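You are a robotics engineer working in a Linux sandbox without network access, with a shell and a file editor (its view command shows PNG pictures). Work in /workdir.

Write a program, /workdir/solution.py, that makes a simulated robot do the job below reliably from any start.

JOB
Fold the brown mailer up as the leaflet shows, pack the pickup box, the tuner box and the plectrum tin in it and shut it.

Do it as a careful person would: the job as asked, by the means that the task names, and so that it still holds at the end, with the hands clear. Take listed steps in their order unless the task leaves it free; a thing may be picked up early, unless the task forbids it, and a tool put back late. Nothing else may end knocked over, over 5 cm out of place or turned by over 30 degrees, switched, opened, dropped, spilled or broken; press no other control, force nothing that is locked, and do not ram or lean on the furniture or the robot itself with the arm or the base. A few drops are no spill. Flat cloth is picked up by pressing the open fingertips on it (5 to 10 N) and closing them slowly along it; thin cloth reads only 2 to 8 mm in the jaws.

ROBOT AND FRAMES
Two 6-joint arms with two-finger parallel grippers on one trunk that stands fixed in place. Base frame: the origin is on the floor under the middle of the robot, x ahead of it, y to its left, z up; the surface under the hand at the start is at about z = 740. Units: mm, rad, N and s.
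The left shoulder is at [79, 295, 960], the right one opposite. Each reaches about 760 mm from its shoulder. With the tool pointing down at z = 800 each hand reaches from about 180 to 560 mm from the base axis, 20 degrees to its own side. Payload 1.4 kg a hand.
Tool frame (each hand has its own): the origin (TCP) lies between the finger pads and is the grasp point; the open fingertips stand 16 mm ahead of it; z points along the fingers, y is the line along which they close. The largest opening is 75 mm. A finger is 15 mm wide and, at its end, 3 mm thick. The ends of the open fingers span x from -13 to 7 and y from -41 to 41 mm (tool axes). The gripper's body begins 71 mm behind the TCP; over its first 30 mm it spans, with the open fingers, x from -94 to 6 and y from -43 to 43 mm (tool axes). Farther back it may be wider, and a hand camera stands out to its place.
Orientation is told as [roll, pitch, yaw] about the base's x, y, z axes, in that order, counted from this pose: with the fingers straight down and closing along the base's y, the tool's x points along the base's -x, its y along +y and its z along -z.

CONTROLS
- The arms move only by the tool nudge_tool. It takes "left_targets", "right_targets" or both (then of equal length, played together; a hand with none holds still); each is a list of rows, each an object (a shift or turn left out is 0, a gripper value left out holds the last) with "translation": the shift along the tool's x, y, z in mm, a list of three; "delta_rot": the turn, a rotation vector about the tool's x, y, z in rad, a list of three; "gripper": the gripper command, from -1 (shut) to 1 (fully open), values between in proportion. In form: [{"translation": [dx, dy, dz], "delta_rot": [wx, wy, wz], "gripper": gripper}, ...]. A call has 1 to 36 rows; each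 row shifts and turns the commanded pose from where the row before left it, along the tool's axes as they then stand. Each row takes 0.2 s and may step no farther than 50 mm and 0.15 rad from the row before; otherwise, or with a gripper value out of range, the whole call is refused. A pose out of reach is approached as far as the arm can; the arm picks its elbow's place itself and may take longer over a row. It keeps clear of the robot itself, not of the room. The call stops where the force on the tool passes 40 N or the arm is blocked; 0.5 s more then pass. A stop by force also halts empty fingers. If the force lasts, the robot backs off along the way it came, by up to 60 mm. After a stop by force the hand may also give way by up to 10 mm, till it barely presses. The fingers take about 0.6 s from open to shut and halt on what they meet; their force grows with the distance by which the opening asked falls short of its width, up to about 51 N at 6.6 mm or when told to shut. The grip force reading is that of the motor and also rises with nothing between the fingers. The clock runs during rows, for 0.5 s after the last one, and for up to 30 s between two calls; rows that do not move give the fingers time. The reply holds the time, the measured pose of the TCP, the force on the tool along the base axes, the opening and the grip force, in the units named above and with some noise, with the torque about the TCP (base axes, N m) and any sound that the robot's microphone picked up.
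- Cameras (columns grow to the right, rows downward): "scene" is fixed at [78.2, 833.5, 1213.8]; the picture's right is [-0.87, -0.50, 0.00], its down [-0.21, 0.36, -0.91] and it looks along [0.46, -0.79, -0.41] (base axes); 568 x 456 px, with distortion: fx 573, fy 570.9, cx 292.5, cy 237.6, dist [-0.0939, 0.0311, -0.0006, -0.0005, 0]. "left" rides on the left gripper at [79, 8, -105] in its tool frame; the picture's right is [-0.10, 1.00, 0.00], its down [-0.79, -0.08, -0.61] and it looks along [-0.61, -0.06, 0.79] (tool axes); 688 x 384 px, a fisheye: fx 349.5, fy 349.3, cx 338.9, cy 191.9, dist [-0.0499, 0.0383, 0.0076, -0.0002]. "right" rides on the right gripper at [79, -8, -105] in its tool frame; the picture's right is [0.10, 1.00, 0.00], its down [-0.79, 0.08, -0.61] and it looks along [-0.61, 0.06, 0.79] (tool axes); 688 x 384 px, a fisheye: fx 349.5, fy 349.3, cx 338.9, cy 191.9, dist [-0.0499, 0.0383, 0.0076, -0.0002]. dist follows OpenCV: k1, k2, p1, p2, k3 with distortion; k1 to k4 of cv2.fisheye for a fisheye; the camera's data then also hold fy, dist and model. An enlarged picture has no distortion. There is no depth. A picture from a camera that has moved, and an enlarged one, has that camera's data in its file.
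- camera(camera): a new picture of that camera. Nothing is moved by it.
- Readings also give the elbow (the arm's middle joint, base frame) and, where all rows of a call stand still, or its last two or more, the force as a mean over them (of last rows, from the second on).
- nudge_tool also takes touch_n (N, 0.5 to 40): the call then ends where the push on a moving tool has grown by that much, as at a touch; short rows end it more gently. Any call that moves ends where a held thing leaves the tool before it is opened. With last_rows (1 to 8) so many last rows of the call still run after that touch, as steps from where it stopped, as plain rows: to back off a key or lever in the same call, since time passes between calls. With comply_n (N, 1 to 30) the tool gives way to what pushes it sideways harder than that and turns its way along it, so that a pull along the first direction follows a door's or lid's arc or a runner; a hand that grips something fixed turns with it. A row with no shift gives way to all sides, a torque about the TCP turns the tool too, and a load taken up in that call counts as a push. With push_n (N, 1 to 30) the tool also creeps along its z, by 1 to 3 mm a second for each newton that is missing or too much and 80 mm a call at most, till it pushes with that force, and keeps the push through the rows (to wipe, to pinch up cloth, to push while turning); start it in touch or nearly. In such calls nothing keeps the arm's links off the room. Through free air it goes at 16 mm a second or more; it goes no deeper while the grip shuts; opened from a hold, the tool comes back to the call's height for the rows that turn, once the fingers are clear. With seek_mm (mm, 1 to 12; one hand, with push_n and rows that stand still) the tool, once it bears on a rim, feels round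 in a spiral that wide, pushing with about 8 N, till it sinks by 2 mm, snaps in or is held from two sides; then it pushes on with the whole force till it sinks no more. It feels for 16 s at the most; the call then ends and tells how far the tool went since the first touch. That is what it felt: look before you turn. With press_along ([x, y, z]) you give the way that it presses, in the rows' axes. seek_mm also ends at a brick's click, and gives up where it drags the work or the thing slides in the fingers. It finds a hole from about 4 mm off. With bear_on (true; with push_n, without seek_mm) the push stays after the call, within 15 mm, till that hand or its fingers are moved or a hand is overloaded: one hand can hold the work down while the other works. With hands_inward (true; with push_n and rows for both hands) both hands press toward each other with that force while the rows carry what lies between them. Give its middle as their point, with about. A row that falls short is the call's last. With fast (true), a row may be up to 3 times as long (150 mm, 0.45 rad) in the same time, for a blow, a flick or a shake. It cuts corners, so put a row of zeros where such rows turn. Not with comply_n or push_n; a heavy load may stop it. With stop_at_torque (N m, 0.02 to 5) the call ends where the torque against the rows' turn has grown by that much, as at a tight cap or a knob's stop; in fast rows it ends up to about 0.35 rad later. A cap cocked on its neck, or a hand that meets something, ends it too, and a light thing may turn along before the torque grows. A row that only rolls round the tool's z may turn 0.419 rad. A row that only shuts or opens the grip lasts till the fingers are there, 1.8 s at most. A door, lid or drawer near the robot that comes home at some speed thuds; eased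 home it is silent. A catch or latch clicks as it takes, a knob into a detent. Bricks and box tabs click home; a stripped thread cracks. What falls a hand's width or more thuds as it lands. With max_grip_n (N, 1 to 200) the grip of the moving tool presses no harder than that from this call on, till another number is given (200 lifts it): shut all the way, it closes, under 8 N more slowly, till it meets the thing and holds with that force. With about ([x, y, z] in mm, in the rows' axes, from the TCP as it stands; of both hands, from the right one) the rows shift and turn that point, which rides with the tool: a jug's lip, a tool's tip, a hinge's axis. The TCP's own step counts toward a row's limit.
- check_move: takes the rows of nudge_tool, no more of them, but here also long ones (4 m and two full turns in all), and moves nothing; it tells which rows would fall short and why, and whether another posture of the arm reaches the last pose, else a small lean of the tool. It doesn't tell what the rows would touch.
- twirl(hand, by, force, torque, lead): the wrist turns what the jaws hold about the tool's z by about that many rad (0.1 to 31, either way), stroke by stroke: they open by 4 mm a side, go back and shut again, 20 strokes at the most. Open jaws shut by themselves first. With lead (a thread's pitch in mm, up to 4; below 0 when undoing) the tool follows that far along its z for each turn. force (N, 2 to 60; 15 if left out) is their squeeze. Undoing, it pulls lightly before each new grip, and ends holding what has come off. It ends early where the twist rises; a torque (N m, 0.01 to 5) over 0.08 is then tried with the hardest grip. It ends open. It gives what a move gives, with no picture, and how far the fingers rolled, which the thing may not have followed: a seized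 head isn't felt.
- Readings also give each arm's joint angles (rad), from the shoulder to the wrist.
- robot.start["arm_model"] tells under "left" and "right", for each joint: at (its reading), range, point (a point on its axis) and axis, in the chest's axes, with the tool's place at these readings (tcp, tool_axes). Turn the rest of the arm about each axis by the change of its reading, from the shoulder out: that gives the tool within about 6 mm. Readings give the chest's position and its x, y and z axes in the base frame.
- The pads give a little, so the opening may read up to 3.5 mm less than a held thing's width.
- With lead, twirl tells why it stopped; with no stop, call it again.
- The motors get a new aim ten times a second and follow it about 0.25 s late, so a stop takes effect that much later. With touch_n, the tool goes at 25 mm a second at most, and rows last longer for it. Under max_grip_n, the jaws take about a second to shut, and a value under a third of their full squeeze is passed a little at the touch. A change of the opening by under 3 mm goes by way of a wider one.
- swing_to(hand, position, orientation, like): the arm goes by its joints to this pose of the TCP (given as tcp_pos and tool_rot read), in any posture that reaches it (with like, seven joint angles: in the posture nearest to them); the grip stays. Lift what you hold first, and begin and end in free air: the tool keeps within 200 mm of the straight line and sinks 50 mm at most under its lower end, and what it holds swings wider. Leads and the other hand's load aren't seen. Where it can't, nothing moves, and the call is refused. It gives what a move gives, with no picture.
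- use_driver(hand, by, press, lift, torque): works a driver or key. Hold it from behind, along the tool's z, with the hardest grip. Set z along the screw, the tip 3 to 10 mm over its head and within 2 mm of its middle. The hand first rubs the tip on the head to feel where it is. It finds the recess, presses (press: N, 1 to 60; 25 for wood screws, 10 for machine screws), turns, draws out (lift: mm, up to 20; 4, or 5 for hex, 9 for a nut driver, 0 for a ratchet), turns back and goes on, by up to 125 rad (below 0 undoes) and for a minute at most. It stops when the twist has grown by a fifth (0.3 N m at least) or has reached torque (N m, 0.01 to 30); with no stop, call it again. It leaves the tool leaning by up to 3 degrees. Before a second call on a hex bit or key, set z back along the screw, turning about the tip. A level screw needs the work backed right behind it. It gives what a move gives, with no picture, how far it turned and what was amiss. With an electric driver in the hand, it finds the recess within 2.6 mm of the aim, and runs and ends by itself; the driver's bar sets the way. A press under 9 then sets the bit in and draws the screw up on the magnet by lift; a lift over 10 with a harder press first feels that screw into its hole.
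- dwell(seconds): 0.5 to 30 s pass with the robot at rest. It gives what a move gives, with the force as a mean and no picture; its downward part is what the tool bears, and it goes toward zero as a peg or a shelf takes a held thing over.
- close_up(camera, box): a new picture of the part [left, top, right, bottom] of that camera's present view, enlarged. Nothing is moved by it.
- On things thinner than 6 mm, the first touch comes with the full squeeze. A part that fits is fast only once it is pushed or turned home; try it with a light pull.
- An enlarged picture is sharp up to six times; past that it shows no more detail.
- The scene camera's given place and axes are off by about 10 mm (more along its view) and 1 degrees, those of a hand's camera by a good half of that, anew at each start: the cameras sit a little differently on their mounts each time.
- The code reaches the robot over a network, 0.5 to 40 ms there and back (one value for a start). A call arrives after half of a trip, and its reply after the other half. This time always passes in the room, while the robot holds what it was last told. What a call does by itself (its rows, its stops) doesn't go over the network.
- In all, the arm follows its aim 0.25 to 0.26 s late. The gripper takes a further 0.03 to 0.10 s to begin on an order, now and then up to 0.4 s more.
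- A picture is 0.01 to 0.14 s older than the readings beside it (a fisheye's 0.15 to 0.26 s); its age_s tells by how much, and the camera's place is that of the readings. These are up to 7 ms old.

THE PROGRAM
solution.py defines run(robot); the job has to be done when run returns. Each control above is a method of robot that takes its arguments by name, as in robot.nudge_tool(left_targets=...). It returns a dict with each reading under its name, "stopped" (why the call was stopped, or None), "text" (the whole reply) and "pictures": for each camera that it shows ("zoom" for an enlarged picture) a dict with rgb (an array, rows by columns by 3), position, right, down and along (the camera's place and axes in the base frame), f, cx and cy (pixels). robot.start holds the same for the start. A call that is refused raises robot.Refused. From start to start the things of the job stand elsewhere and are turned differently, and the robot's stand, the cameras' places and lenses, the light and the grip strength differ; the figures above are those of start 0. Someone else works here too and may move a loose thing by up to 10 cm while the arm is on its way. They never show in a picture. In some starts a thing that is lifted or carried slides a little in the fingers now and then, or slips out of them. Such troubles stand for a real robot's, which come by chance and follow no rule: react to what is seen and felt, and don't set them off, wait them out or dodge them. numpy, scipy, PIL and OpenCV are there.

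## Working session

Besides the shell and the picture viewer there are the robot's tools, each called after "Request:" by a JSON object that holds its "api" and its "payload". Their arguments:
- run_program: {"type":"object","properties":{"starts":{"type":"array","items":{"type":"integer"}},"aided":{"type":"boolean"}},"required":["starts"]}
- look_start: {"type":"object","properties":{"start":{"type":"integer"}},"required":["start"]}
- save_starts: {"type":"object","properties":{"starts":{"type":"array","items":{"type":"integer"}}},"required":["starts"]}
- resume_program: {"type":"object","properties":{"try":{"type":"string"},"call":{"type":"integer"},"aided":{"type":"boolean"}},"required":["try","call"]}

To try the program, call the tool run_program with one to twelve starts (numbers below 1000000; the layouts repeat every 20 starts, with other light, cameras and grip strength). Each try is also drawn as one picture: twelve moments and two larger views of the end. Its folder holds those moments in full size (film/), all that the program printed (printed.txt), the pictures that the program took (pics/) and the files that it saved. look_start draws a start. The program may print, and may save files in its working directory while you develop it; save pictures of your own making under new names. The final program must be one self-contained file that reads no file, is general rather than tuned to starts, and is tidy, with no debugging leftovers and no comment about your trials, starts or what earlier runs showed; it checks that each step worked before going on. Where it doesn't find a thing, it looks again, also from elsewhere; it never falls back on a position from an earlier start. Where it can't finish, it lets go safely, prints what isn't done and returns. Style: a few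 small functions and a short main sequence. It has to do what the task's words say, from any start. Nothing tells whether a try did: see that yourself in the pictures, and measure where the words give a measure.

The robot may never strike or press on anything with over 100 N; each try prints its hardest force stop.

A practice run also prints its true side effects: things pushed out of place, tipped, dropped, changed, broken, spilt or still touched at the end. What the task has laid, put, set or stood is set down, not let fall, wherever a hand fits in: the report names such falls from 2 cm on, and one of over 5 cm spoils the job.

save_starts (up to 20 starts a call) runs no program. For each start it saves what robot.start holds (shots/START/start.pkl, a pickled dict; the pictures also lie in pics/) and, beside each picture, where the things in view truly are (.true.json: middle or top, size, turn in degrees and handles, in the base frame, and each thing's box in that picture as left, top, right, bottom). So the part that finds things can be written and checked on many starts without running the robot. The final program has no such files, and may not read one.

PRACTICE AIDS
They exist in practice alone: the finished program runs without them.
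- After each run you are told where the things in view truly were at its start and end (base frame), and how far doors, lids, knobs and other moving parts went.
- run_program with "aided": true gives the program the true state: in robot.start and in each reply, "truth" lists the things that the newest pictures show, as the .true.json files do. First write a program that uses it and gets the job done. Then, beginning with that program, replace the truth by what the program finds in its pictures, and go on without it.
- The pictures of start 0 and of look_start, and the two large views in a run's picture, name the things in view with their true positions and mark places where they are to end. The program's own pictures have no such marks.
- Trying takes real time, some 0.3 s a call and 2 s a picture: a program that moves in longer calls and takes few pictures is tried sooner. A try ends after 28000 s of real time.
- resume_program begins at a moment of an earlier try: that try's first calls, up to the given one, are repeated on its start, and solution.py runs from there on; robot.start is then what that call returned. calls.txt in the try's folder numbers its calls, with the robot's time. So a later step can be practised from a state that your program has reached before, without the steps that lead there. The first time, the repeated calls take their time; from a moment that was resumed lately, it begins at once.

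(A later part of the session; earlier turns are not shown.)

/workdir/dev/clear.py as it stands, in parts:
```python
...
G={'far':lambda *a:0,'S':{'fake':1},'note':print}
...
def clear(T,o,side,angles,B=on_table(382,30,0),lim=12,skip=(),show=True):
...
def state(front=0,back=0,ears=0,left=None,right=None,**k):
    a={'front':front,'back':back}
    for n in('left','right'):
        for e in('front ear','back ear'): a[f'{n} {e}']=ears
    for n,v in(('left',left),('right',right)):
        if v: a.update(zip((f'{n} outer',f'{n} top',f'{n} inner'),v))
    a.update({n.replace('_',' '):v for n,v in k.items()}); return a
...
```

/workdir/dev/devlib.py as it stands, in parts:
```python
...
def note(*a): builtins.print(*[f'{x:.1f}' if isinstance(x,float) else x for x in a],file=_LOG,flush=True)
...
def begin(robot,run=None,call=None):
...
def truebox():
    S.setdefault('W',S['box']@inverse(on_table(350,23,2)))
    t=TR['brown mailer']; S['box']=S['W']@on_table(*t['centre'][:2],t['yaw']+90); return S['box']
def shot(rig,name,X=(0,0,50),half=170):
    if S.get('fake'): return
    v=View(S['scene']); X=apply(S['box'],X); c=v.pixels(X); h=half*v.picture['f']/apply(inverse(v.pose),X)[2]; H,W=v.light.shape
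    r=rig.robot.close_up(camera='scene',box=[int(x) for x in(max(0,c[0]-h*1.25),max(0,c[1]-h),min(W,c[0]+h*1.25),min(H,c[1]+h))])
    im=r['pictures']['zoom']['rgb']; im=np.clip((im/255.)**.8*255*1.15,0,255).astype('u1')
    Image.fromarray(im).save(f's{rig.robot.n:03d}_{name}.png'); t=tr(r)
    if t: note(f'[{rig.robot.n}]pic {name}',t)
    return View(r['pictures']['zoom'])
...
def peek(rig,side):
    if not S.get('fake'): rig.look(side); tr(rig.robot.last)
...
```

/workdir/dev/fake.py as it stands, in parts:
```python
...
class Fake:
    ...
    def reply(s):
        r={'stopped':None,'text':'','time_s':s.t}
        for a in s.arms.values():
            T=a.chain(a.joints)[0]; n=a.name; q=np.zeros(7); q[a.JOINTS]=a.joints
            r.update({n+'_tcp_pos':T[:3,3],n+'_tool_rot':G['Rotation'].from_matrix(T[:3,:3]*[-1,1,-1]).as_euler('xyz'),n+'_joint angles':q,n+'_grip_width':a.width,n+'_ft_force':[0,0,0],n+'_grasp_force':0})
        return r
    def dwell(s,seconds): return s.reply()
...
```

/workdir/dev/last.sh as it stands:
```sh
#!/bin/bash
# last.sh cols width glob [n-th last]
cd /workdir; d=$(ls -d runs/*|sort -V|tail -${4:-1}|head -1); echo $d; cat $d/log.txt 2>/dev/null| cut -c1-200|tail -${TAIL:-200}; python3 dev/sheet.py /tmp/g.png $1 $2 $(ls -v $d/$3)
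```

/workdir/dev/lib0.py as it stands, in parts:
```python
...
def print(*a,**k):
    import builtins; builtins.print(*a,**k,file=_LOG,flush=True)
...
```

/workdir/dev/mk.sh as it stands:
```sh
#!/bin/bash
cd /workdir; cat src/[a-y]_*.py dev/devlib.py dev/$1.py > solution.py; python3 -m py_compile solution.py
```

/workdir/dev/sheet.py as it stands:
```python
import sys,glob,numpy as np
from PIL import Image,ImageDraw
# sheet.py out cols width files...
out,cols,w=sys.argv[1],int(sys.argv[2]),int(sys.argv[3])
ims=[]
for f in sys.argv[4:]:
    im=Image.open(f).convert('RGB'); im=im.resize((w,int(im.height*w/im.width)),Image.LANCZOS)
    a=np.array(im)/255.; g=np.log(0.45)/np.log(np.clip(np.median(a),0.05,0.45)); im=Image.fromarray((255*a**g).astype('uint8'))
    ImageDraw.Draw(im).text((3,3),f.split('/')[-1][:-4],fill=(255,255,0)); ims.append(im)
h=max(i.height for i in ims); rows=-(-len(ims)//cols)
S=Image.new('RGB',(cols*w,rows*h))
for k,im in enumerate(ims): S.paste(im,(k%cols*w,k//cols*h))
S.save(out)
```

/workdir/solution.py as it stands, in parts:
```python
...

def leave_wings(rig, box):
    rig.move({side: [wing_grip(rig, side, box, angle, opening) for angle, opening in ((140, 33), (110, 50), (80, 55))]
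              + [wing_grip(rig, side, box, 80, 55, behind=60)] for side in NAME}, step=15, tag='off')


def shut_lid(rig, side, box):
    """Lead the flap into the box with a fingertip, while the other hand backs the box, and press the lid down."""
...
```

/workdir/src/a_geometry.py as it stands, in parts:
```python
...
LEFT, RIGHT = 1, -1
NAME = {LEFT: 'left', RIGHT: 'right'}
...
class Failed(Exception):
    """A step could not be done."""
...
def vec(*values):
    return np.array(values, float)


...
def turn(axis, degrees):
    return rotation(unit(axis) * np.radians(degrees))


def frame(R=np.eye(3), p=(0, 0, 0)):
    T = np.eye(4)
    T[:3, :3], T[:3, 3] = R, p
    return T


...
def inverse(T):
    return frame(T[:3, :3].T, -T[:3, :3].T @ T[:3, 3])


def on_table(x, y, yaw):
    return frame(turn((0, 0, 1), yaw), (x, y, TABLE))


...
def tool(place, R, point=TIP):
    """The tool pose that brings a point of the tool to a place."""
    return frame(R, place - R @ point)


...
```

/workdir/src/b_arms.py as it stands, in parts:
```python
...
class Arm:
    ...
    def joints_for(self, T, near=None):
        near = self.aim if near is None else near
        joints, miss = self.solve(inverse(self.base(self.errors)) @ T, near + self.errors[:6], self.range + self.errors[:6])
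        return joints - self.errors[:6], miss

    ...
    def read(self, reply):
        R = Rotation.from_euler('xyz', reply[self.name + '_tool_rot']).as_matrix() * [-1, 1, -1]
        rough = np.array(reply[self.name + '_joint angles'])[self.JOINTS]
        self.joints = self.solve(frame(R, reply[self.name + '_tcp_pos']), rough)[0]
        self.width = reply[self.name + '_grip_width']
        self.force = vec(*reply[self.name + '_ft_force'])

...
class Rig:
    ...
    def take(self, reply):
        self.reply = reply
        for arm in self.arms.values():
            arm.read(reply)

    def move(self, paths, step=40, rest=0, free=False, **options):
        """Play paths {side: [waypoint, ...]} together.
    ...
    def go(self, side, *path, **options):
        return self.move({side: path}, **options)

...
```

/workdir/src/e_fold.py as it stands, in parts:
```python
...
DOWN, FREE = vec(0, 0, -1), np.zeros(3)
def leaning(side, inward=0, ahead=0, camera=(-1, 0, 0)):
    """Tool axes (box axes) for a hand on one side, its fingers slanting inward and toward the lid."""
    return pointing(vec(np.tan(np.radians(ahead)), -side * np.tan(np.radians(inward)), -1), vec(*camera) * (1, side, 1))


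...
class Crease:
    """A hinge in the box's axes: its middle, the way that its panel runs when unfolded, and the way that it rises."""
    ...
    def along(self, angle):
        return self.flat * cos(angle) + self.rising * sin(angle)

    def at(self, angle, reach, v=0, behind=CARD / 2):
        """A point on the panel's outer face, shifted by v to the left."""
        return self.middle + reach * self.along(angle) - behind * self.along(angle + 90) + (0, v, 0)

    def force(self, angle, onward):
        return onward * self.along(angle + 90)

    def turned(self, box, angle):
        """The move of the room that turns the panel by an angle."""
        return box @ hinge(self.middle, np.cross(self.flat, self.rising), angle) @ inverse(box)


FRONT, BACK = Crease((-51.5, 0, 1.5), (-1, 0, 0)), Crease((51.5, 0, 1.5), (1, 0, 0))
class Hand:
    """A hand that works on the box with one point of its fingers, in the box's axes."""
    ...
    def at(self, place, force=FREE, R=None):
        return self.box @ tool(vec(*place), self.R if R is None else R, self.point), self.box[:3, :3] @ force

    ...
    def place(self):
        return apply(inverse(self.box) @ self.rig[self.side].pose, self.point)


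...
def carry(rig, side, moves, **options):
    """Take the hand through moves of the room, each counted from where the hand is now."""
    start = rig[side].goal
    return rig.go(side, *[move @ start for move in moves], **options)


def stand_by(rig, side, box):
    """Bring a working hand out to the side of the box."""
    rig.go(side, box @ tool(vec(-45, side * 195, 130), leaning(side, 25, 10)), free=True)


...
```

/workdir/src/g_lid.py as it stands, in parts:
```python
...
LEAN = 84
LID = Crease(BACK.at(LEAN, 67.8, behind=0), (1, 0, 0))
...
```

View /tmp/g.png

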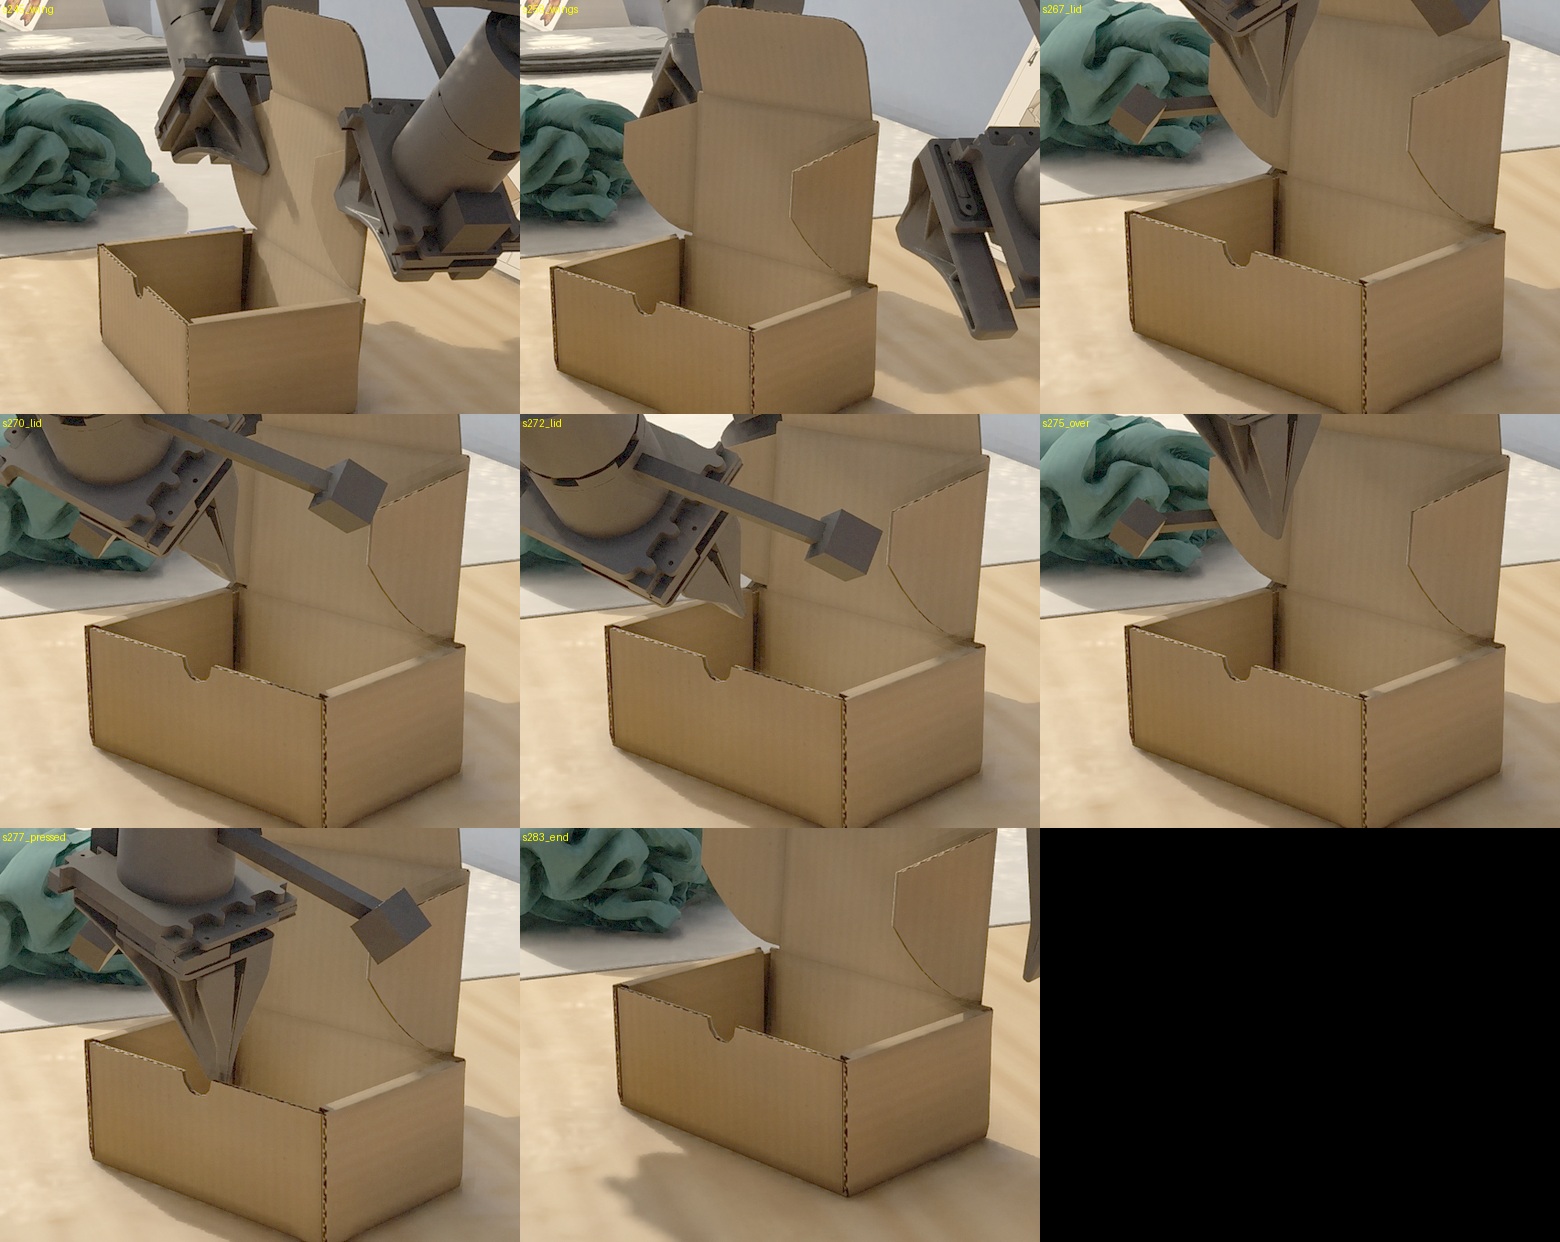

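View /workdir/runs/060_start4/film.png

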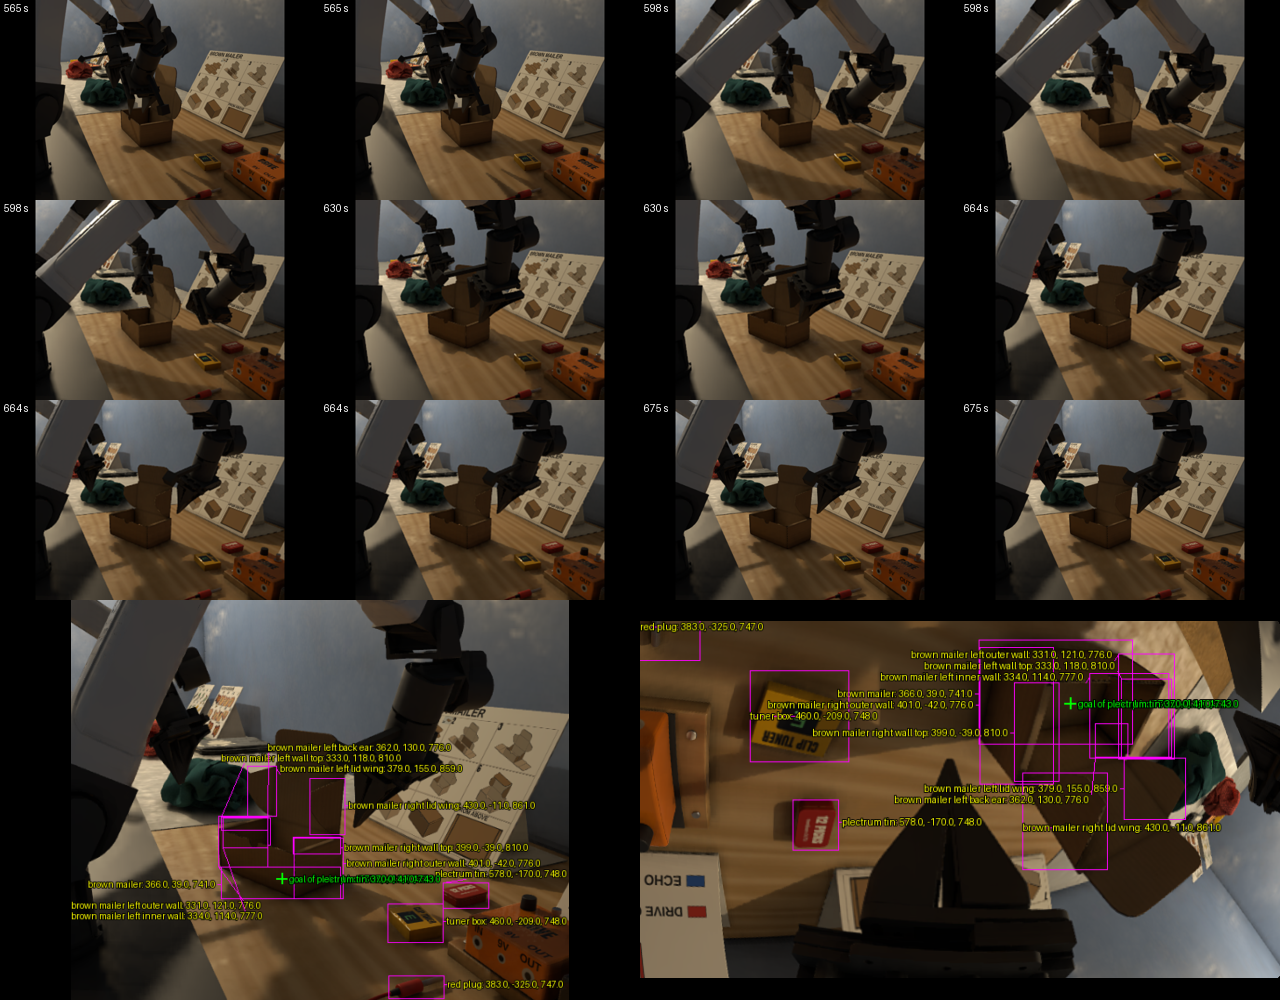

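```bash
cd /workdir
cat > /tmp/c2.py <<'E'
exec(open('/workdir/dev/clear.py').read())
A=lambda **k: state(90,84,90,(90,90,90),(90,90,90),**k)
for s in (-1,1):
  for B in (on_table(385,45,0),on_table(385,-30,0)):
   for lean in (45,60,70,80):
    for cam in (-1,1):
      flap=Crease(LID.at(LEAN,99.6,0,0),LID.along(LEAN),LID.along(LEAN+90))
      R=turn((0,1,0),90-LEAN)@leaning(s,lean,0,(0,cam,0))
      T0=tool(flap.at(0,35,s*55,0),R,vec(0,0,0))
      a=ARM[s]; q=a.at; out=[]
      for ang in (0,30,60,90,110,125):
          T=flap.turned(B,ang)@B@T0
          q,miss=a.joints_for(T,q)
          out.append(f'{ang}:{miss:.0f}/{clear(inverse(B)@T,3,s,A(flap=ang),B,skip=("flap",),show=False)[0]:.0f}')
      print(s,B[1,3],lean,cam,*out,q*57)
print(ARM[1].range*57.3)
E
python3 /tmp/c2.py
```

```text
-1 45.0 45 -1 0:3/12 30:0/12 60:0/12 90:1/12 110:35/8 125:58/2 [ 24.3  38.4 136.8 -85.   61.4  66. ]
-1 45.0 45 1 0:0/12 30:0/12 60:0/12 90:2/12 110:43/12 125:73/0 [  41.1   37.7  142.7  -85.    83.  -109.1]
-1 45.0 60 -1 0:10/12 30:2/12 60:0/5 90:0/3 110:21/0 125:37/0 [ 20.2  43.1 130.3 -85.   44.4  64. ]
-1 45.0 60 1 0:0/12 30:0/12 60:0/12 90:5/12 110:36/12 125:57/0 [  30.7   39.7  141.7  -85.    54.9 -114.8]
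-1 45.0 70 -1 0:17/0 30:8/4 60:0/0 90:0/0 110:11/0 125:22/0 [ 18.6  46.2 125.4 -85.   35.   64.2]
-1 45.0 70 1 0:0/12 30:0/12 60:0/12 90:4/12 110:27/12 125:44/0 [  26.2   42.3  138.7  -85.    41.3 -114.8]
-1 45.0 80 -1 0:27/0 30:17/0 60:0/0 90:0/0 110:1/0 125:7/0 [ 17.5  49.5 119.8 -85.   26.1  65.7]
-1 45.0 80 1 0:0/12 30:0/12 60:0/12 90:3/12 110:16/12 125:32/9 [  22.8   45.5  134.4  -85.    29.1 -114.8]
-1 -30.0 45 -1 0:0/12 30:0/12 60:0/12 90:5/12 110:39/8 125:62/2 [ 10.9  35.  142.4 -85.   47.2  64.4]
-1 -30.0 45 1 0:0/12 30:0/12 60:0/12 90:10/12 110:52/12 125:80/0 [  24.8   30.8  153.2  -85.    62.6 -113.2]
-1 -30.0 60 -1 0:0/12 30:0/12 60:0/5 90:0/3 110:24/0 125:40/0 [  8.1  40.2 135.3 -85.   32.1  62.5]
-1 -30.0 60 1 0:0/12 30:0/12 60:0/12 90:9/12 110:40/12 125:62/0 [  16.2   35.4  148.9  -85.    39.1 -114.8]
-1 -30.0 70 -1 0:0/0 30:0/4 60:0/0 90:0/0 110:13/0 125:25/0 [  7.2  43.5 130.2 -85.   23.5  62.7]
-1 -30.0 70 1 0:0/12 30:0/12 60:0/12 90:6/12 110:28/12 125:49/0 [  12.4   39.1  144.4  -85.    26.4 -114.8]
-1 -30.0 80 -1 0:4/0 30:0/0 60:0/0 90:0/0 110:4/0 125:10/0 [  6.8  46.7 124.4 -85.   15.3  64.3]
-1 -30.0 80 1 0:0/12 30:0/12 60:0/12 90:3/12 110:15/12 125:38/9 [   9.8   43.1  139.   -85.    15.1 -114.8]
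1 45.0 45 -1 0:0/12 30:0/12 60:0/12 90:5/12 110:39/8 125:62/2 [  7.9  34.7 143.  -85.   44.1  64. ]
1 45.0 45 1 0:0/12 30:0/12 60:0/12 90:11/12 110:53/12 125:81/0 [  20.7   30.2  154.5  -85.    57.4 -114.5]
1 45.0 60 -1 0:0/12 30:0/12 60:0/5 90:0/3 110:24/0 125:40/0 [  5.5  40.  135.8 -85.   29.5  62.2]
1 45.0 60 1 0:0/12 30:0/12 60:0/12 90:9/12 110:40/12 125:62/0 [  12.9   35.   149.7  -85.    35.6 -114.8]
1 45.0 70 -1 0:0/0 30:0/4 60:0/0 90:0/0 110:14/0 125:25/0 [  4.7  43.2 130.7 -85.   21.1  62.4]
1 45.0 70 1 0:0/12 30:0/12 60:0/12 90:6/12 110:28/12 125:50/0 [   9.4   38.9  145.   -85.    23.2 -114.8]
1 45.0 80 -1 0:0/0 30:0/0 60:0/0 90:0/0 110:5/0 125:11/0 [  4.5  46.4 124.9 -85.   13.   64.1]
1 45.0 80 1 0:0/12 30:0/12 60:0/12 90:3/12 110:15/12 125:38/9 [   6.9   43.1  139.4  -85.    12.1 -114.8]
1 -30.0 45 -1 0:0/12 30:0/12 60:0/12 90:2/12 110:36/8 125:59/2 [ 21.6  37.5 138.3 -85.   58.6  65.6]
1 -30.0 45 1 0:0/12 30:0/12 60:0/12 90:4/12 110:46/12 125:75/0 [  38.3   35.9  145.4  -85.    79.5 -109.6]
1 -30.0 60 -1 0:5/12 30:0/12 60:0/5 90:0/3 110:22/0 125:38/0 [ 17.8  42.3 131.6 -85.   41.9  63.7]
1 -30.0 60 1 0:0/12 30:0/12 60:0/12 90:6/12 110:37/12 125:58/0 [  27.9   38.5  143.6  -85.    51.9 -114.8]
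1 -30.0 70 -1 0:13/0 30:5/4 60:0/0 90:0/0 110:11/0 125:23/0 [ 16.3  45.5 126.7 -85.   32.7  63.8]
1 -30.0 70 1 0:0/12 30:0/12 60:0/12 90:5/12 110:28/12 125:46/0 [  23.6   41.3  140.3  -85.    38.4 -114.8]
1 -30.0 80 -1 0:22/0 30:14/0 60:0/0 90:0/0 110:2/0 125:8/0 [ 15.4  48.7 121.1 -85.   23.9  65.3]
1 -30.0 80 1 0:0/12 30:0/12 60:0/12 90:3/12 110:16/12 125:33/9 [  20.3   44.7  135.8  -85.    26.3 -114.8]
[[-145.4  -85.4   25.8  -85.4    4.6 -115.4]
 [ 170.4  115.4  172.4   85.4  175.4  115.4]]
```

```bash
cd /workdir; cat > src/g_lid.py <<'E'


# ---------------------------------------------------------------- the lid

LEAN = 84
LID = Crease(BACK.at(LEAN, 67.8, behind=0), (1, 0, 0))


def flap_crease(lid):
    return Crease(LID.at(lid, 99.6, behind=0), LID.along(lid), LID.along(lid + 90))


def wing_crease(side):
    return Crease(LID.at(LEAN, 50, side * 77.1, 0), (0, side, 0), LID.along(LEAN + 90))


def lid_hand(rig, side, box, camera=-1):
    """A hand that comes at the lid's edge from the side, one finger in front of the lid and one behind."""
    return Hand(rig, side, box, turn((0, 1, 0), 90 - LEAN) @ leaning(side, 45, 0, (0, camera, 0)))


def grip_edge(hand, place):
    """Slip the open fingers over an edge and shut them."""
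    pose = hand.at(place)[0]
    hand.go((backed(pose, 105), 60), pose, step=30, free=True)
    hand.go(20, 0, rest=2, tag='gripped')
    if hand.rig[hand.side].width < 1:
        raise Failed('the card is not in the fingers')


def backed(pose, distance):
    return pose @ frame(p=(0, 0, -distance))


def bend(rig, side, box, crease, top):
    """Break a crease in by turning the gripped panel, and let it go."""
    carry(rig, side, [crease.turned(box, angle) for angle in np.linspace(0, top, 5)[1:]], step=15, rest=3, tag='bent')
    carry(rig, side, [crease.turned(box, -top * share) for share in (.2, .4)], step=20)
    rig.go(side, 44, backed(rig[side].goal, 75), step=25, tag='let go')


def hold_lid(rig, side, box):
    grip_edge(lid_hand(rig, side, box), LID.at(LEAN, 46, side * 68, 0))


def crease_flap(rig, side, box):
    flap = flap_crease(LEAN)
    grip_edge(lid_hand(rig, side, box, 1), flap.at(0, 24, side * 46, 0))
    peek(rig, side)
    bend(rig, side, box, flap, 84)


def fingertip(hand, opening, front=True):
    """The end of the pad of the finger that is nearer to the robot, or of the other one."""
    return vec(-2, np.sign(hand.R[0, 1]) * (-1 if front else 1) * opening / 2, 16)


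def wing_grip(rig, side, box, angle, opening, force=0, behind=3, reach=38):
    """The waypoint with the front fingertip on a wing's outer face."""
    wing, hand = wing_crease(side), lid_hand(rig, side, box)
    hand.point = fingertip(hand, opening)
    return *hand.at(wing.at(angle, reach, 0, behind), wing.force(angle, force)), opening


def fold_wing(rig, side, box):
    """Push a wing round with one finger, then squeeze it toward the lid with both."""
    grip_edge(lid_hand(rig, side, box), wing_crease(side).at(0, 20, behind=0))
    peek(rig, side)
    bend(rig, side, box, wing_crease(side), 60)
    rig.go(side, wing_grip(rig, side, box, 0, 40, behind=15, reach=90), wing_grip(rig, side, box, 0, 40, behind=12), step=30, free=True, tag='behind')
    for angle, opening in ((40, 45), (70, 55), (100, 52), (120, 42), (140, 31), (160, 17)):
        rig.go(side, wing_grip(rig, side, box, angle, opening, 1.2 * (angle < 130), 6 if angle < 60 else 2), step=10, tag=f'w{angle}')
    rig.go(side, (*wing_grip(rig, side, box, 175, 7)[:2], 0), step=5, rest=2, tag='squeezed')
    note('   N', rig.reply[NAME[side] + '_grasp_force'])


def crease_lid(rig, box):
    """With a wing in each hand, bend the lid forward and let the wings go."""
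    held = {side: rig[side].goal for side in NAME}
    rig.move({side: [4 * DOWN] + [LID.turned(box, angle) @ held[side] for angle in (12, 25, 38, 50)] for side in NAME}, step=12, rest=3, tag='lid')
    shot(rig, 'lid', (0, 0, 100), 130)
    rig.move({side: [LID.turned(box, 38) @ held[side], (LID.turned(box, 26) @ held[side], FREE)] for side in NAME}, step=15, tag='back')
    tilted = LID.turned(box, 26) @ box
    rig.move({side: [wing_grip(rig, side, tilted, angle, opening) for angle, opening in ((140, 33), (110, 50), (80, 55))]
              + [wing_grip(rig, side, tilted, 80, 55, behind=60)] for side in NAME}, step=15, tag='off')


def shut_lid(rig, side, box):
    """Lead the flap in with one finger and the lid down with the other, while the other hand backs the box."""
    stop = Hand(rig, -side, box, leaning(-side, 45, -12), (4, 0, 16))
    way = [stop.at((75, -side * 160, 110)), stop.at((75, -side * 120, 25)), stop.at((66, -side * 25, 10))]
    stop.go((*way[0], 0), *way[1:], stop.at((55, -side * 25, 10)), step=25, tag='stop')
    hand = Hand(rig, side, box, None)

    def on_flap(lid, angle, reach, ahead, opening, force=0, behind=2):
        hand.R = leaning(side, 25, ahead, (0, 1, 0))
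        hand.point, flap = fingertip(hand, opening), flap_crease(lid)
        return *hand.at(flap.at(angle, reach, 0, behind), flap.force(angle, force)), opening

    def on_lid(lid, reach, ahead, opening, force=0, behind=2):
        hand.R = leaning(side, 25, ahead, (0, 1, 0))
        hand.point = fingertip(hand, opening, False)
        return *hand.at(LID.at(lid, reach, 0, behind), LID.force(lid, force)), opening

    above = on_flap(105, 40, 46, 0, 72, behind=18)
    hand.go((frame(p=box[:3, 1] * side * 130) @ above[0], 72), above, step=30, free=True, tag='above')
    peek(rig, side)
    for stage in ((115, 50, 46, 0, 72, .5), (120, 70, 46, 0, 72, 1), (126, 90, 46, 0, 72, 2), (135, 105, 45, 5, 70, 2.5),
                  (145, 110, 45, 20, 55, 2.5), (155, 106, 34, 20, 50, 2)):
        hand.go(on_flap(*stage), step=8, tag=f's{stage[0]}')
        if stage[0] in (126, 145, 155): shot(rig, 'lid', (0, 0, 90), 110)
    hand.go(on_lid(157, 55, 5, 72, 2), step=8, tag='off flap'); shot(rig, 'over', (0, 0, 90), 110)
    hand.go(on_lid(168, 57, 0, 72, 3), on_lid(180, 58, 0, 72, 5), step=8, tag='pressed'); shot(rig, 'pressed', (0, 0, 90), 110)
    hand.go(on_lid(180, 58, 0, 72, behind=70), step=15, tag='off')
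    stop.go(*way[::-1], step=25)
E
cat > dev/e24.py <<'E'
@guarded
def run(robot):
    rig=begin(robot,'058_start4',222); B=truebox(); s=RIGHT; stand_by(rig,s,B)
    hold_lid(rig,-s,B); crease_flap(rig,s,B); stand_by(rig,s,B); B=truebox()
    fold_wing(rig,s,B); shot(rig,'wing',(30,0,120),130)
    rig.go(-s,40,backed(rig[-s].goal,95),step=25,free=True,tag='H off'); B=truebox()
    fold_wing(rig,-s,B); B=truebox(); crease_lid(rig,B); shot(rig,'wings',(30,0,120),130)
    for h in NAME: stand_by(rig,h,B)
    B=truebox(); shut_lid(rig,s,B)
    for h in NAME: stand_by(rig,h,B)
    rig.take(rig.robot.dwell(seconds=10)); shot(rig,'end',(0,0,60),110)
E
dev/mk.sh e24; python3 dev/fake.py 058_start4 222
```

```text
[234]bent r:48,-129,121 e-0,-0,-0 F0,0,0 w2     FAR 20 right [424.6 -41.3 872.7] 135.9 [0.2 0.5 2.  0.4 0.9 2. ]
[248]bent l:39,125,121 e-0,-0,-0 F0,0,0 w2     FAR 15 left [419.1 144.1 872.7] 111.2 [-0.1  0.4  2.2  0.4  0.8  2. ]
dry run done [274]off r:-35,-2,138 e-0,-0,0
```

```bash
cd /workdir; python3 - <<'E'
import re
s=open('src/g_lid.py').read()
s=s.replace("def lid_hand(rig, side, box, camera=-1):","SLANT = 65\n\n\ndef lid_hand(rig, side, box):").replace("leaning(side, 45, 0, (0, camera, 0))","leaning(side, SLANT, 0, (0, 1, 0))").replace("lid_hand(rig, side, box, 1)","lid_hand(rig, side, box)")
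open('src/g_lid.py','w').write(s)
E
cat > /tmp/c3.py <<'E'
exec(open('/workdir/dev/clear.py').read())
A=lambda **k: state(90,84,90,(90,90,90),(90,90,90),**k)
s=-1
for B in (on_table(385,45,0),on_table(385,-45,0)):
  for lean in (55,62,70):
    G['SLANT']=lean; print(B[1,3],lean)
    h=lid_hand(None,s,B); Bi=inverse(B)
    def show(n,T,o,ang,skip=()): print('  ',n,clear(Bi@T,o,s,ang,B,lim=10,skip=skip))
    T=h.at(LID.at(LEAN,46,s*68,0))[0]
    show('hold',T,3,A(flap=84),skip=('lid','right wing'))
    T=h.at(wing_crease(s).at(0,20,behind=0))[0]
    for a in (0,30,60): show(f'wing{a}',wing_crease(s).turned(B,a)@T,3,A(flap=42,right_wing=a),skip=('right wing',))
    for a,o in ((70,55),(120,42),(160,17),(175,7)):
        T=wing_grip(None,s,B,a,o)[0]; show(f'die{a}',T,o,A(flap=42,right_wing=a),skip=('right wing','lid'))
    for a in (25,50): show(f'lid{a}',LID.turned(B,a)@T,7,A(flap=42,right_wing=172,lid=a),skip=('right wing','lid'))
E
python3 /tmp/c3.py
```

```text
45.0 55
   hold fin/flap=6
   wing0 
   wing30 
   wing60 fin/flap=6
   die70 
   die120 fin/flap=4
   die160 fin/flap=0
   die175 fin/flap=0
   lid25 fin/flap=0
   lid50 fin/flap=0
45.0 62
   hold 
   wing0 
   wing30 
   wing60 
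   die70 
   die120 fin/flap=9
   die160 fin/flap=0
   die175 fin/flap=0
   lid25 fin/flap=0
   lid50 fin/flap=0
45.0 70
   hold 
   wing0 
   wing30 
   wing60 
   die70 
   die120 
   die160 fin/flap=0
   die175 fin/flap=0
   lid25 fin/flap=0
   lid50 fin/flap=0
-45.0 55
   hold fin/flap=6
   wing0 
   wing30 
   wing60 fin/flap=6
   die70 
   die120 fin/flap=4
   die160 fin/flap=0
   die175 fin/flap=0
   lid25 fin/flap=0
   lid50 fin/flap=0
-45.0 62
   hold 
   wing0 
   wing30 
   wing60 
   die70 
   die120 fin/flap=9
   die160 fin/flap=0
   die175 fin/flap=0
   lid25 fin/flap=0
   lid50 fin/flap=0
-45.0 70
   hold 
   wing0 
   wing30 
   wing60 
   die70 
   die120 
   die160 fin/flap=0
   die175 fin/flap=0
   lid25 fin/flap=0
   lid50 fin/flap=0
```

```bash
cd /workdir; python3 - <<'E'
s=open('src/g_lid.py').read()
a=s.index('def bend('); b=s.index('def hold_lid')
s=s[:a]+s[b:]
a=s.index('def crease_flap'); b=s.index('def fingertip')
s=s[:a]+'''def crease_flap(rig, side, box):
    """Grip the flap and break in its crease and the lid's; a push along the lid keeps the box in its place."""
    flap, hand = flap_crease(LEAN), lid_hand(rig, side, box)
    grip_edge(hand, flap.at(0, 24, side * 46, 0))
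    peek(rig, side)
    held = rig[side].goal
    for lid, angle, force in ((84, 0, 7), (100, 0, 7), (115, 0, 6), (130, 0, 3), (112, 35, 6), (86, 84, 7), (100, 50, 0)):
        hand.go((LID.turned(box, lid - LEAN) @ flap.turned(box, angle) @ held, box[:3, :3] @ LID.along(lid) * -force), step=15, tag=f'c{lid}')
    hand.go(44, backed(rig[side].goal, 75), step=25, tag='let go')


'''+s[b:]
s=s.replace("""    bend(rig, side, box, wing_crease(side), 60)
""","""    carry(rig, side, [wing_crease(side).turned(box, angle) for angle in (15, 30, 45, 60, 45, 32)], step=15, tag='bent')
    rig.go(side, 44, backed(rig[side].goal, 65), step=25, tag='let go')
""")
a=s.index('def crease_lid'); b=s.index('def shut_lid')
s=s[:a]+'''def leave_wings(rig, box):
    rig.move({side: [wing_grip(rig, side, box, angle, opening) for angle, opening in ((140, 33), (110, 50), (80, 55))]
              + [wing_grip(rig, side, box, 80, 55, behind=60)] for side in NAME}, step=15, tag='off')


'''+s[b:]
open('src/g_lid.py','w').write(s)
E
cat > dev/e24.py <<'E'
@guarded
def run(robot):
    rig=begin(robot,'058_start4',222); B=truebox(); s=RIGHT
    for h in NAME: rig.go(h,B@tool(vec(-45,h*195,130),leaning(h,25,10,(0,1,0))),free=True)
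    hold_lid(rig,-s,B); B=truebox()
    fold_wing(rig,s,B); shot(rig,'wing',(30,0,120),130)
    rig.go(-s,40,backed(rig[-s].goal,95),step=25,free=True,tag='H off'); B=truebox()
    fold_wing(rig,-s,B); B=truebox(); leave_wings(rig,B); shot(rig,'wings',(30,0,120),130)
    B=truebox(); crease_flap(rig,s,B); shot(rig,'flap',(30,0,120),130)
    for h in NAME: stand_by(rig,h,B)
    B=truebox(); shut_lid(rig,s,B)
    for h in NAME: stand_by(rig,h,B)
    rig.take(rig.robot.dwell(seconds=10)); shot(rig,'end',(0,0,60),110)
E
dev/mk.sh e24; python3 dev/fake.py 058_start4 222
```

```text
[239]H off l:68,154,155 e-0,-0,0 F0,0,0 w40     FAR 1 left [446.9 259.  909.5] 4.5 [-0.2  0.7  1.4  1.5  0.5 -1.9]
dry run done [275]off r:-35,-2,138 e-0,-0,0
```

Request:
{"api": "resume_program", "payload": {"try": "058_start4", "call": 222, "aided": true}}

```text
start 4: the program ran to its end; ended at 651 s after 49 calls; force stops 0; side effects: none; picture: runs/061_start4/film.png
truly, at the start (base frame, mm): brown mailer middle [350.0, 23.0, 741.0], turned -88.0 degrees; pickup box middle [485.0, 279.0, 749.0], turned 94.0 degrees; brown mailer inside top [354.0, 23.0, 743.0], turned -88.0 degrees; tuner box middle [460.0, -209.0, 748.0], turned -97.0 degrees; plectrum tin middle [578.0, -170.0, 748.0], turned 2.0 degrees; brown mailer right inner wall middle [355.0, -173.0, 741.0], turned to -0.0 degrees (shut 90.0, open 0.0); brown mailer right wall top middle [354.0, -137.0, 741.0], turned to -0.0 degrees (shut 90.0, open 0.0); brown mailer right outer wall middle [353.0, -99.0, 741.0], turned to -0.0 degrees (shut 90.0, open 0.0); red plug middle [383.0, -325.0, 747.0], turned -90.0 degrees; brown mailer right front ear middle [269.0, -87.0, 741.0], turned to -0.0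 degrees (shut 90.0, open 0.0); brown mailer right back ear middle [437.0, -82.0, 741.0], turned to 0.0 degrees (shut 90.0, open 0.0); brown mailer left front ear middle [263.0, 128.0, 741.0], turned to -0.0 degrees (shut 90.0, open 0.0); red patch lead middle [284.0, -355.0, 743.0]; brown mailer front wall middle [265.0, 21.0, 741.0], turned to 0.0 degrees (shut 90.0, open 0.0); red plug middle [383.0, -385.0, 747.0], turned -90.0 degrees; brown mailer left outer wall middle [346.0, 146.0, 741.0], turned to -0.0 degrees (shut 90.0, open 0.0)
truly, at the end (base frame, mm): brown mailer middle [496.0, 51.0, 741.0], turned -90.0 degrees; pickup box middle [485.0, 279.0, 749.0], turned 94.0 degrees; brown mailer inside top [500.0, 51.0, 743.0], turned -90.0 degrees; tuner box middle [460.0, -209.0, 748.0], turned -97.0 degrees; plectrum tin middle [578.0, -170.0, 748.0], turned 2.0 degrees; brown mailer right wall top middle [495.0, -34.0, 810.0], turned to 85.6 degrees (shut 90.0, open 0.0); brown mailer left lid wing middle [500.0, 127.0, 838.0], turned to 92.3 degrees (shut 90.0, open 0.0); brown mailer left wall top middle [496.0, 136.0, 810.0], turned to 88.4 degrees (shut 90.0, open 0.0); brown mailer right lid wing middle [499.0, -20.0, 838.0], turned to 103.2 degrees (shut 90.0, open 0.0); brown mailer right outer wall middle [495.0, -38.0, 776.0], turned to 89.6 degrees (shut 90.0, open 0.0); brown mailer left outer wall middle [497.0, 139.0, 776.0], turned to 89.6 degrees (shut 90.0, open 0.0); brown mailer right inner wall middle [495.0, -31.0, 777.0], turned to 93.8 degrees (shut 90.0, open 0.0); brown mailer left inner wall middle [496.0, 132.0, 777.0], turned to 90.9 degrees (shut 90.0, open 0.0); red plug middle [383.0, -325.0, 747.0], turned -90.0 degrees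; brown mailer left back ear middle [525.0, 136.0, 774.0], turned to 89.5 degrees (shut 90.0, open 0.0); brown mailer tuck flap middle [476.0, 51.0, 919.0], turned to 1.3 degrees (shut 90.0, open 0.0)
truly, parts that move: brown mailer right inner wall turns from 90 (shut) to 0 (open) degrees: -0 at the start, -0 to 93.8 on the way, 93.8 at the end; brown mailer right wall top turns from 90 (shut) to 0 (open) degrees: -0 at the start, -0 to 85.8 on the way, 85.6 at the end; brown mailer right outer wall turns from 90 (shut) to 0 (open) degrees: -0 at the start, -0 to 89.6 on the way, 89.6 at the end; brown mailer right front ear turns from 90 (shut) to 0 (open) degrees: -0 at the start, -0 to 89.5 on the way, 89.5 at the end; brown mailer right back ear turns from 90 (shut) to 0 (open) degrees: 0 at the start, 0 to 89.5 on the way, 89.5 at the end; brown mailer left front ear turns from 90 (shut) to 0 (open) degrees: -0 at the start, -0 to 89.5 on the way, 89.5 at the end; brown mailer front wall turns from 90 (shut) to 0 (open) degrees: 0 at the start, 0 to 89.9 on the way, 89.8 at the end; brown mailer left outer wall turns from 90 (shut) to 0 (open) degrees: -0 at the start, -0 to 89.6 on the way, 89.6 at the end
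```

```bash
cd /workdir; dev/last.sh 4 400 's*.png'
```

```text
runs/061_start4
resumed 222
[223] l:-44,195,131 e1,-0,1 F1,0,-0 w0 bm@387,48,741,2,0
[226]gripped l:63,68,117 e-0,-0,2 F-0,-1,0 w2 bm@385,48,742,2,0
[228]gripped r:63,-96,118 e-0,1,-1 F1,0,1 w2 rlw=1
[230]bent r:52,-94,120 e-2,-0,0 F-1,-0,1 w2 bm@384,48,742,1,0 rlw=32
[231]let go r:23,-146,146 e-2,-2,-4 F3,1,-1 w44 rlw=24
[232]behind r:92,-118,108 e-4,-2,-5 F2,0,-1 w40 
[233]w40 r:66,-109,116 e-0,2,-0 F4,0,-1 w44 bm@383,49,742,1,0 rlw=34
[234]w70 r:60,-96,118 e4,-3,0 F4,-2,-1 w55 bm@381,49,742,1,0 rlw=58
[235]w100 r:56,-76,118 e4,-3,-0 F2,-2,1 w53 rlw=95
[236]w120 r:57,-66,118 e6,-5,-0 F1,-3,0 w42 bm@383,50,742,2,0 rlw=115
[237]w140 r:55,-57,117 e2,-7,-1 F-4,-3,1 w31 bm@385,50,742,2,0 rlw=131
[238]w160 r:57,-52,115 e-0,-8,-2 F-2,-2,-0 w17 bm@386,50,742,2,0 rlw=151
[239]squeezed r:59,-47,115 e-2,-6,-2 F-2,-3,-0 w6 bm@384,51,742,1,0 rlw=172
   N 58.1
[241]H off l:67,151,156 e-1,-2,2 F-1,-0,-1 w40 bm@386,54,742,-1,0
[242] l:64,102,114 e0,5,-5 F-3,-2,0 w60 bm@386,55,742,-1,0
   FAR 2 left [457.7 262.4 909.5] 12.5 [-0.2  0.8  1.3  1.5  0.5 -1.9]
[243]gripped l:64,98,118 e0,1,-1 F-1,2,0 w2 bm@387,55,742,-1,0
[245]bent l:56,96,120 e3,1,0 F1,0,-0 w2 bm@387,56,742,-2,0 llw=34
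[246]let go l:26,142,149 e1,-2,-2 F0,-0,-1 w44 bm@388,56,742,-2,0 llw=26
[247]behind l:96,115,110 e0,-1,-3 F1,0,-0 w39 
   FAR 1 left [487.2 237.4 859.9] 2.7 [-0.1  1.   1.1  1.5  0.5 -1.9]
[248]w40 l:68,110,120 e2,-1,3 F1,2,-1 w45 bm@386,58,743,-2,0 llw=40
[249]w70 l:60,95,121 e4,2,3 F3,2,-1 w55 bm@386,58,743,-2,1 llw=71
[250]w100 l:57,75,121 e5,2,3 F1,1,-1 w52 bm@386,57,742,-2,1 llw=103
[251]w120 l:56,63,119 e5,3,1 F-2,1,-0 w42 bm@387,57,742,-2,0 llw=122
[252]w140 l:53,55,119 e-0,5,1 F-2,1,-0 w31 bm@388,57,742,-2,0 llw=134
[253]w160 l:60,49,120 e3,6,3 F-0,1,-1 w18 bm@387,57,742,-1,1 llw=160
[254]squeezed l:62,47,121 e0,6,4 F-3,3,1 w6 bm@388,55,742,0,1 llw=172
   N 58.3
[255]off l:67,141,124 e2,-3,7 F1,-1,-0 w55 r:64,-142,119 e-0,2,2 F2,-0,0 w56 bm@395,54,741,0,0 llw=92 rlw=104
[258]gripped r:71,-46,191 e-0,-0,-1 F0,-0,-1 w2 bm@395,55,742,-1,0
[260]c84 r:71,-48,188 e-0,-2,-4 F3,1,7 w2 bm@395,54,742,0,0
[261]c100 r:40,-48,188 e3,-2,-3 F2,2,7 w2 tf=4 l=8
[262]c115 r:15,-48,183 e9,-2,2 F0,0,6 w2 bm@396,55,741,-1,0 tf=11 l=16
[263]c130 r:-12,-47,172 e9,-1,8 F-0,-1,4 w2 bm@397,55,742,-1,0 tf=12 l=30
[264]c112 r:-5,-49,153 e-6,-3,-20 F-1,1,4 w2 bm@428,51,743,0,1 tf=7 l=46
[265]c86 r:22,-49,121 e-19,-3,-49 F-2,-1,4 w2 bm@479,49,747,3,4 tf=2 l=68
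[266]c100 r:17,-49,171 e-4,-3,-8 F-0,0,-0 w2 bm@492,51,761,0,22 tf=3 l=34
[267]let go r:-6,-115,192 e1,-1,-3 F2,2,-1 w44 bm@496,51,741,0,0 tf=1
[270]stop l:-144,195,133 e-190,31,27 F0,-1,-0 w55 
   FAR 3 left [553.2 227.5 863.1] 30.2 [-0.1  1.3  0.5  1.4  0.8 -0.1]
   STOP None []
FAILED the left hand cannot reach [553. 228. 863.]
```

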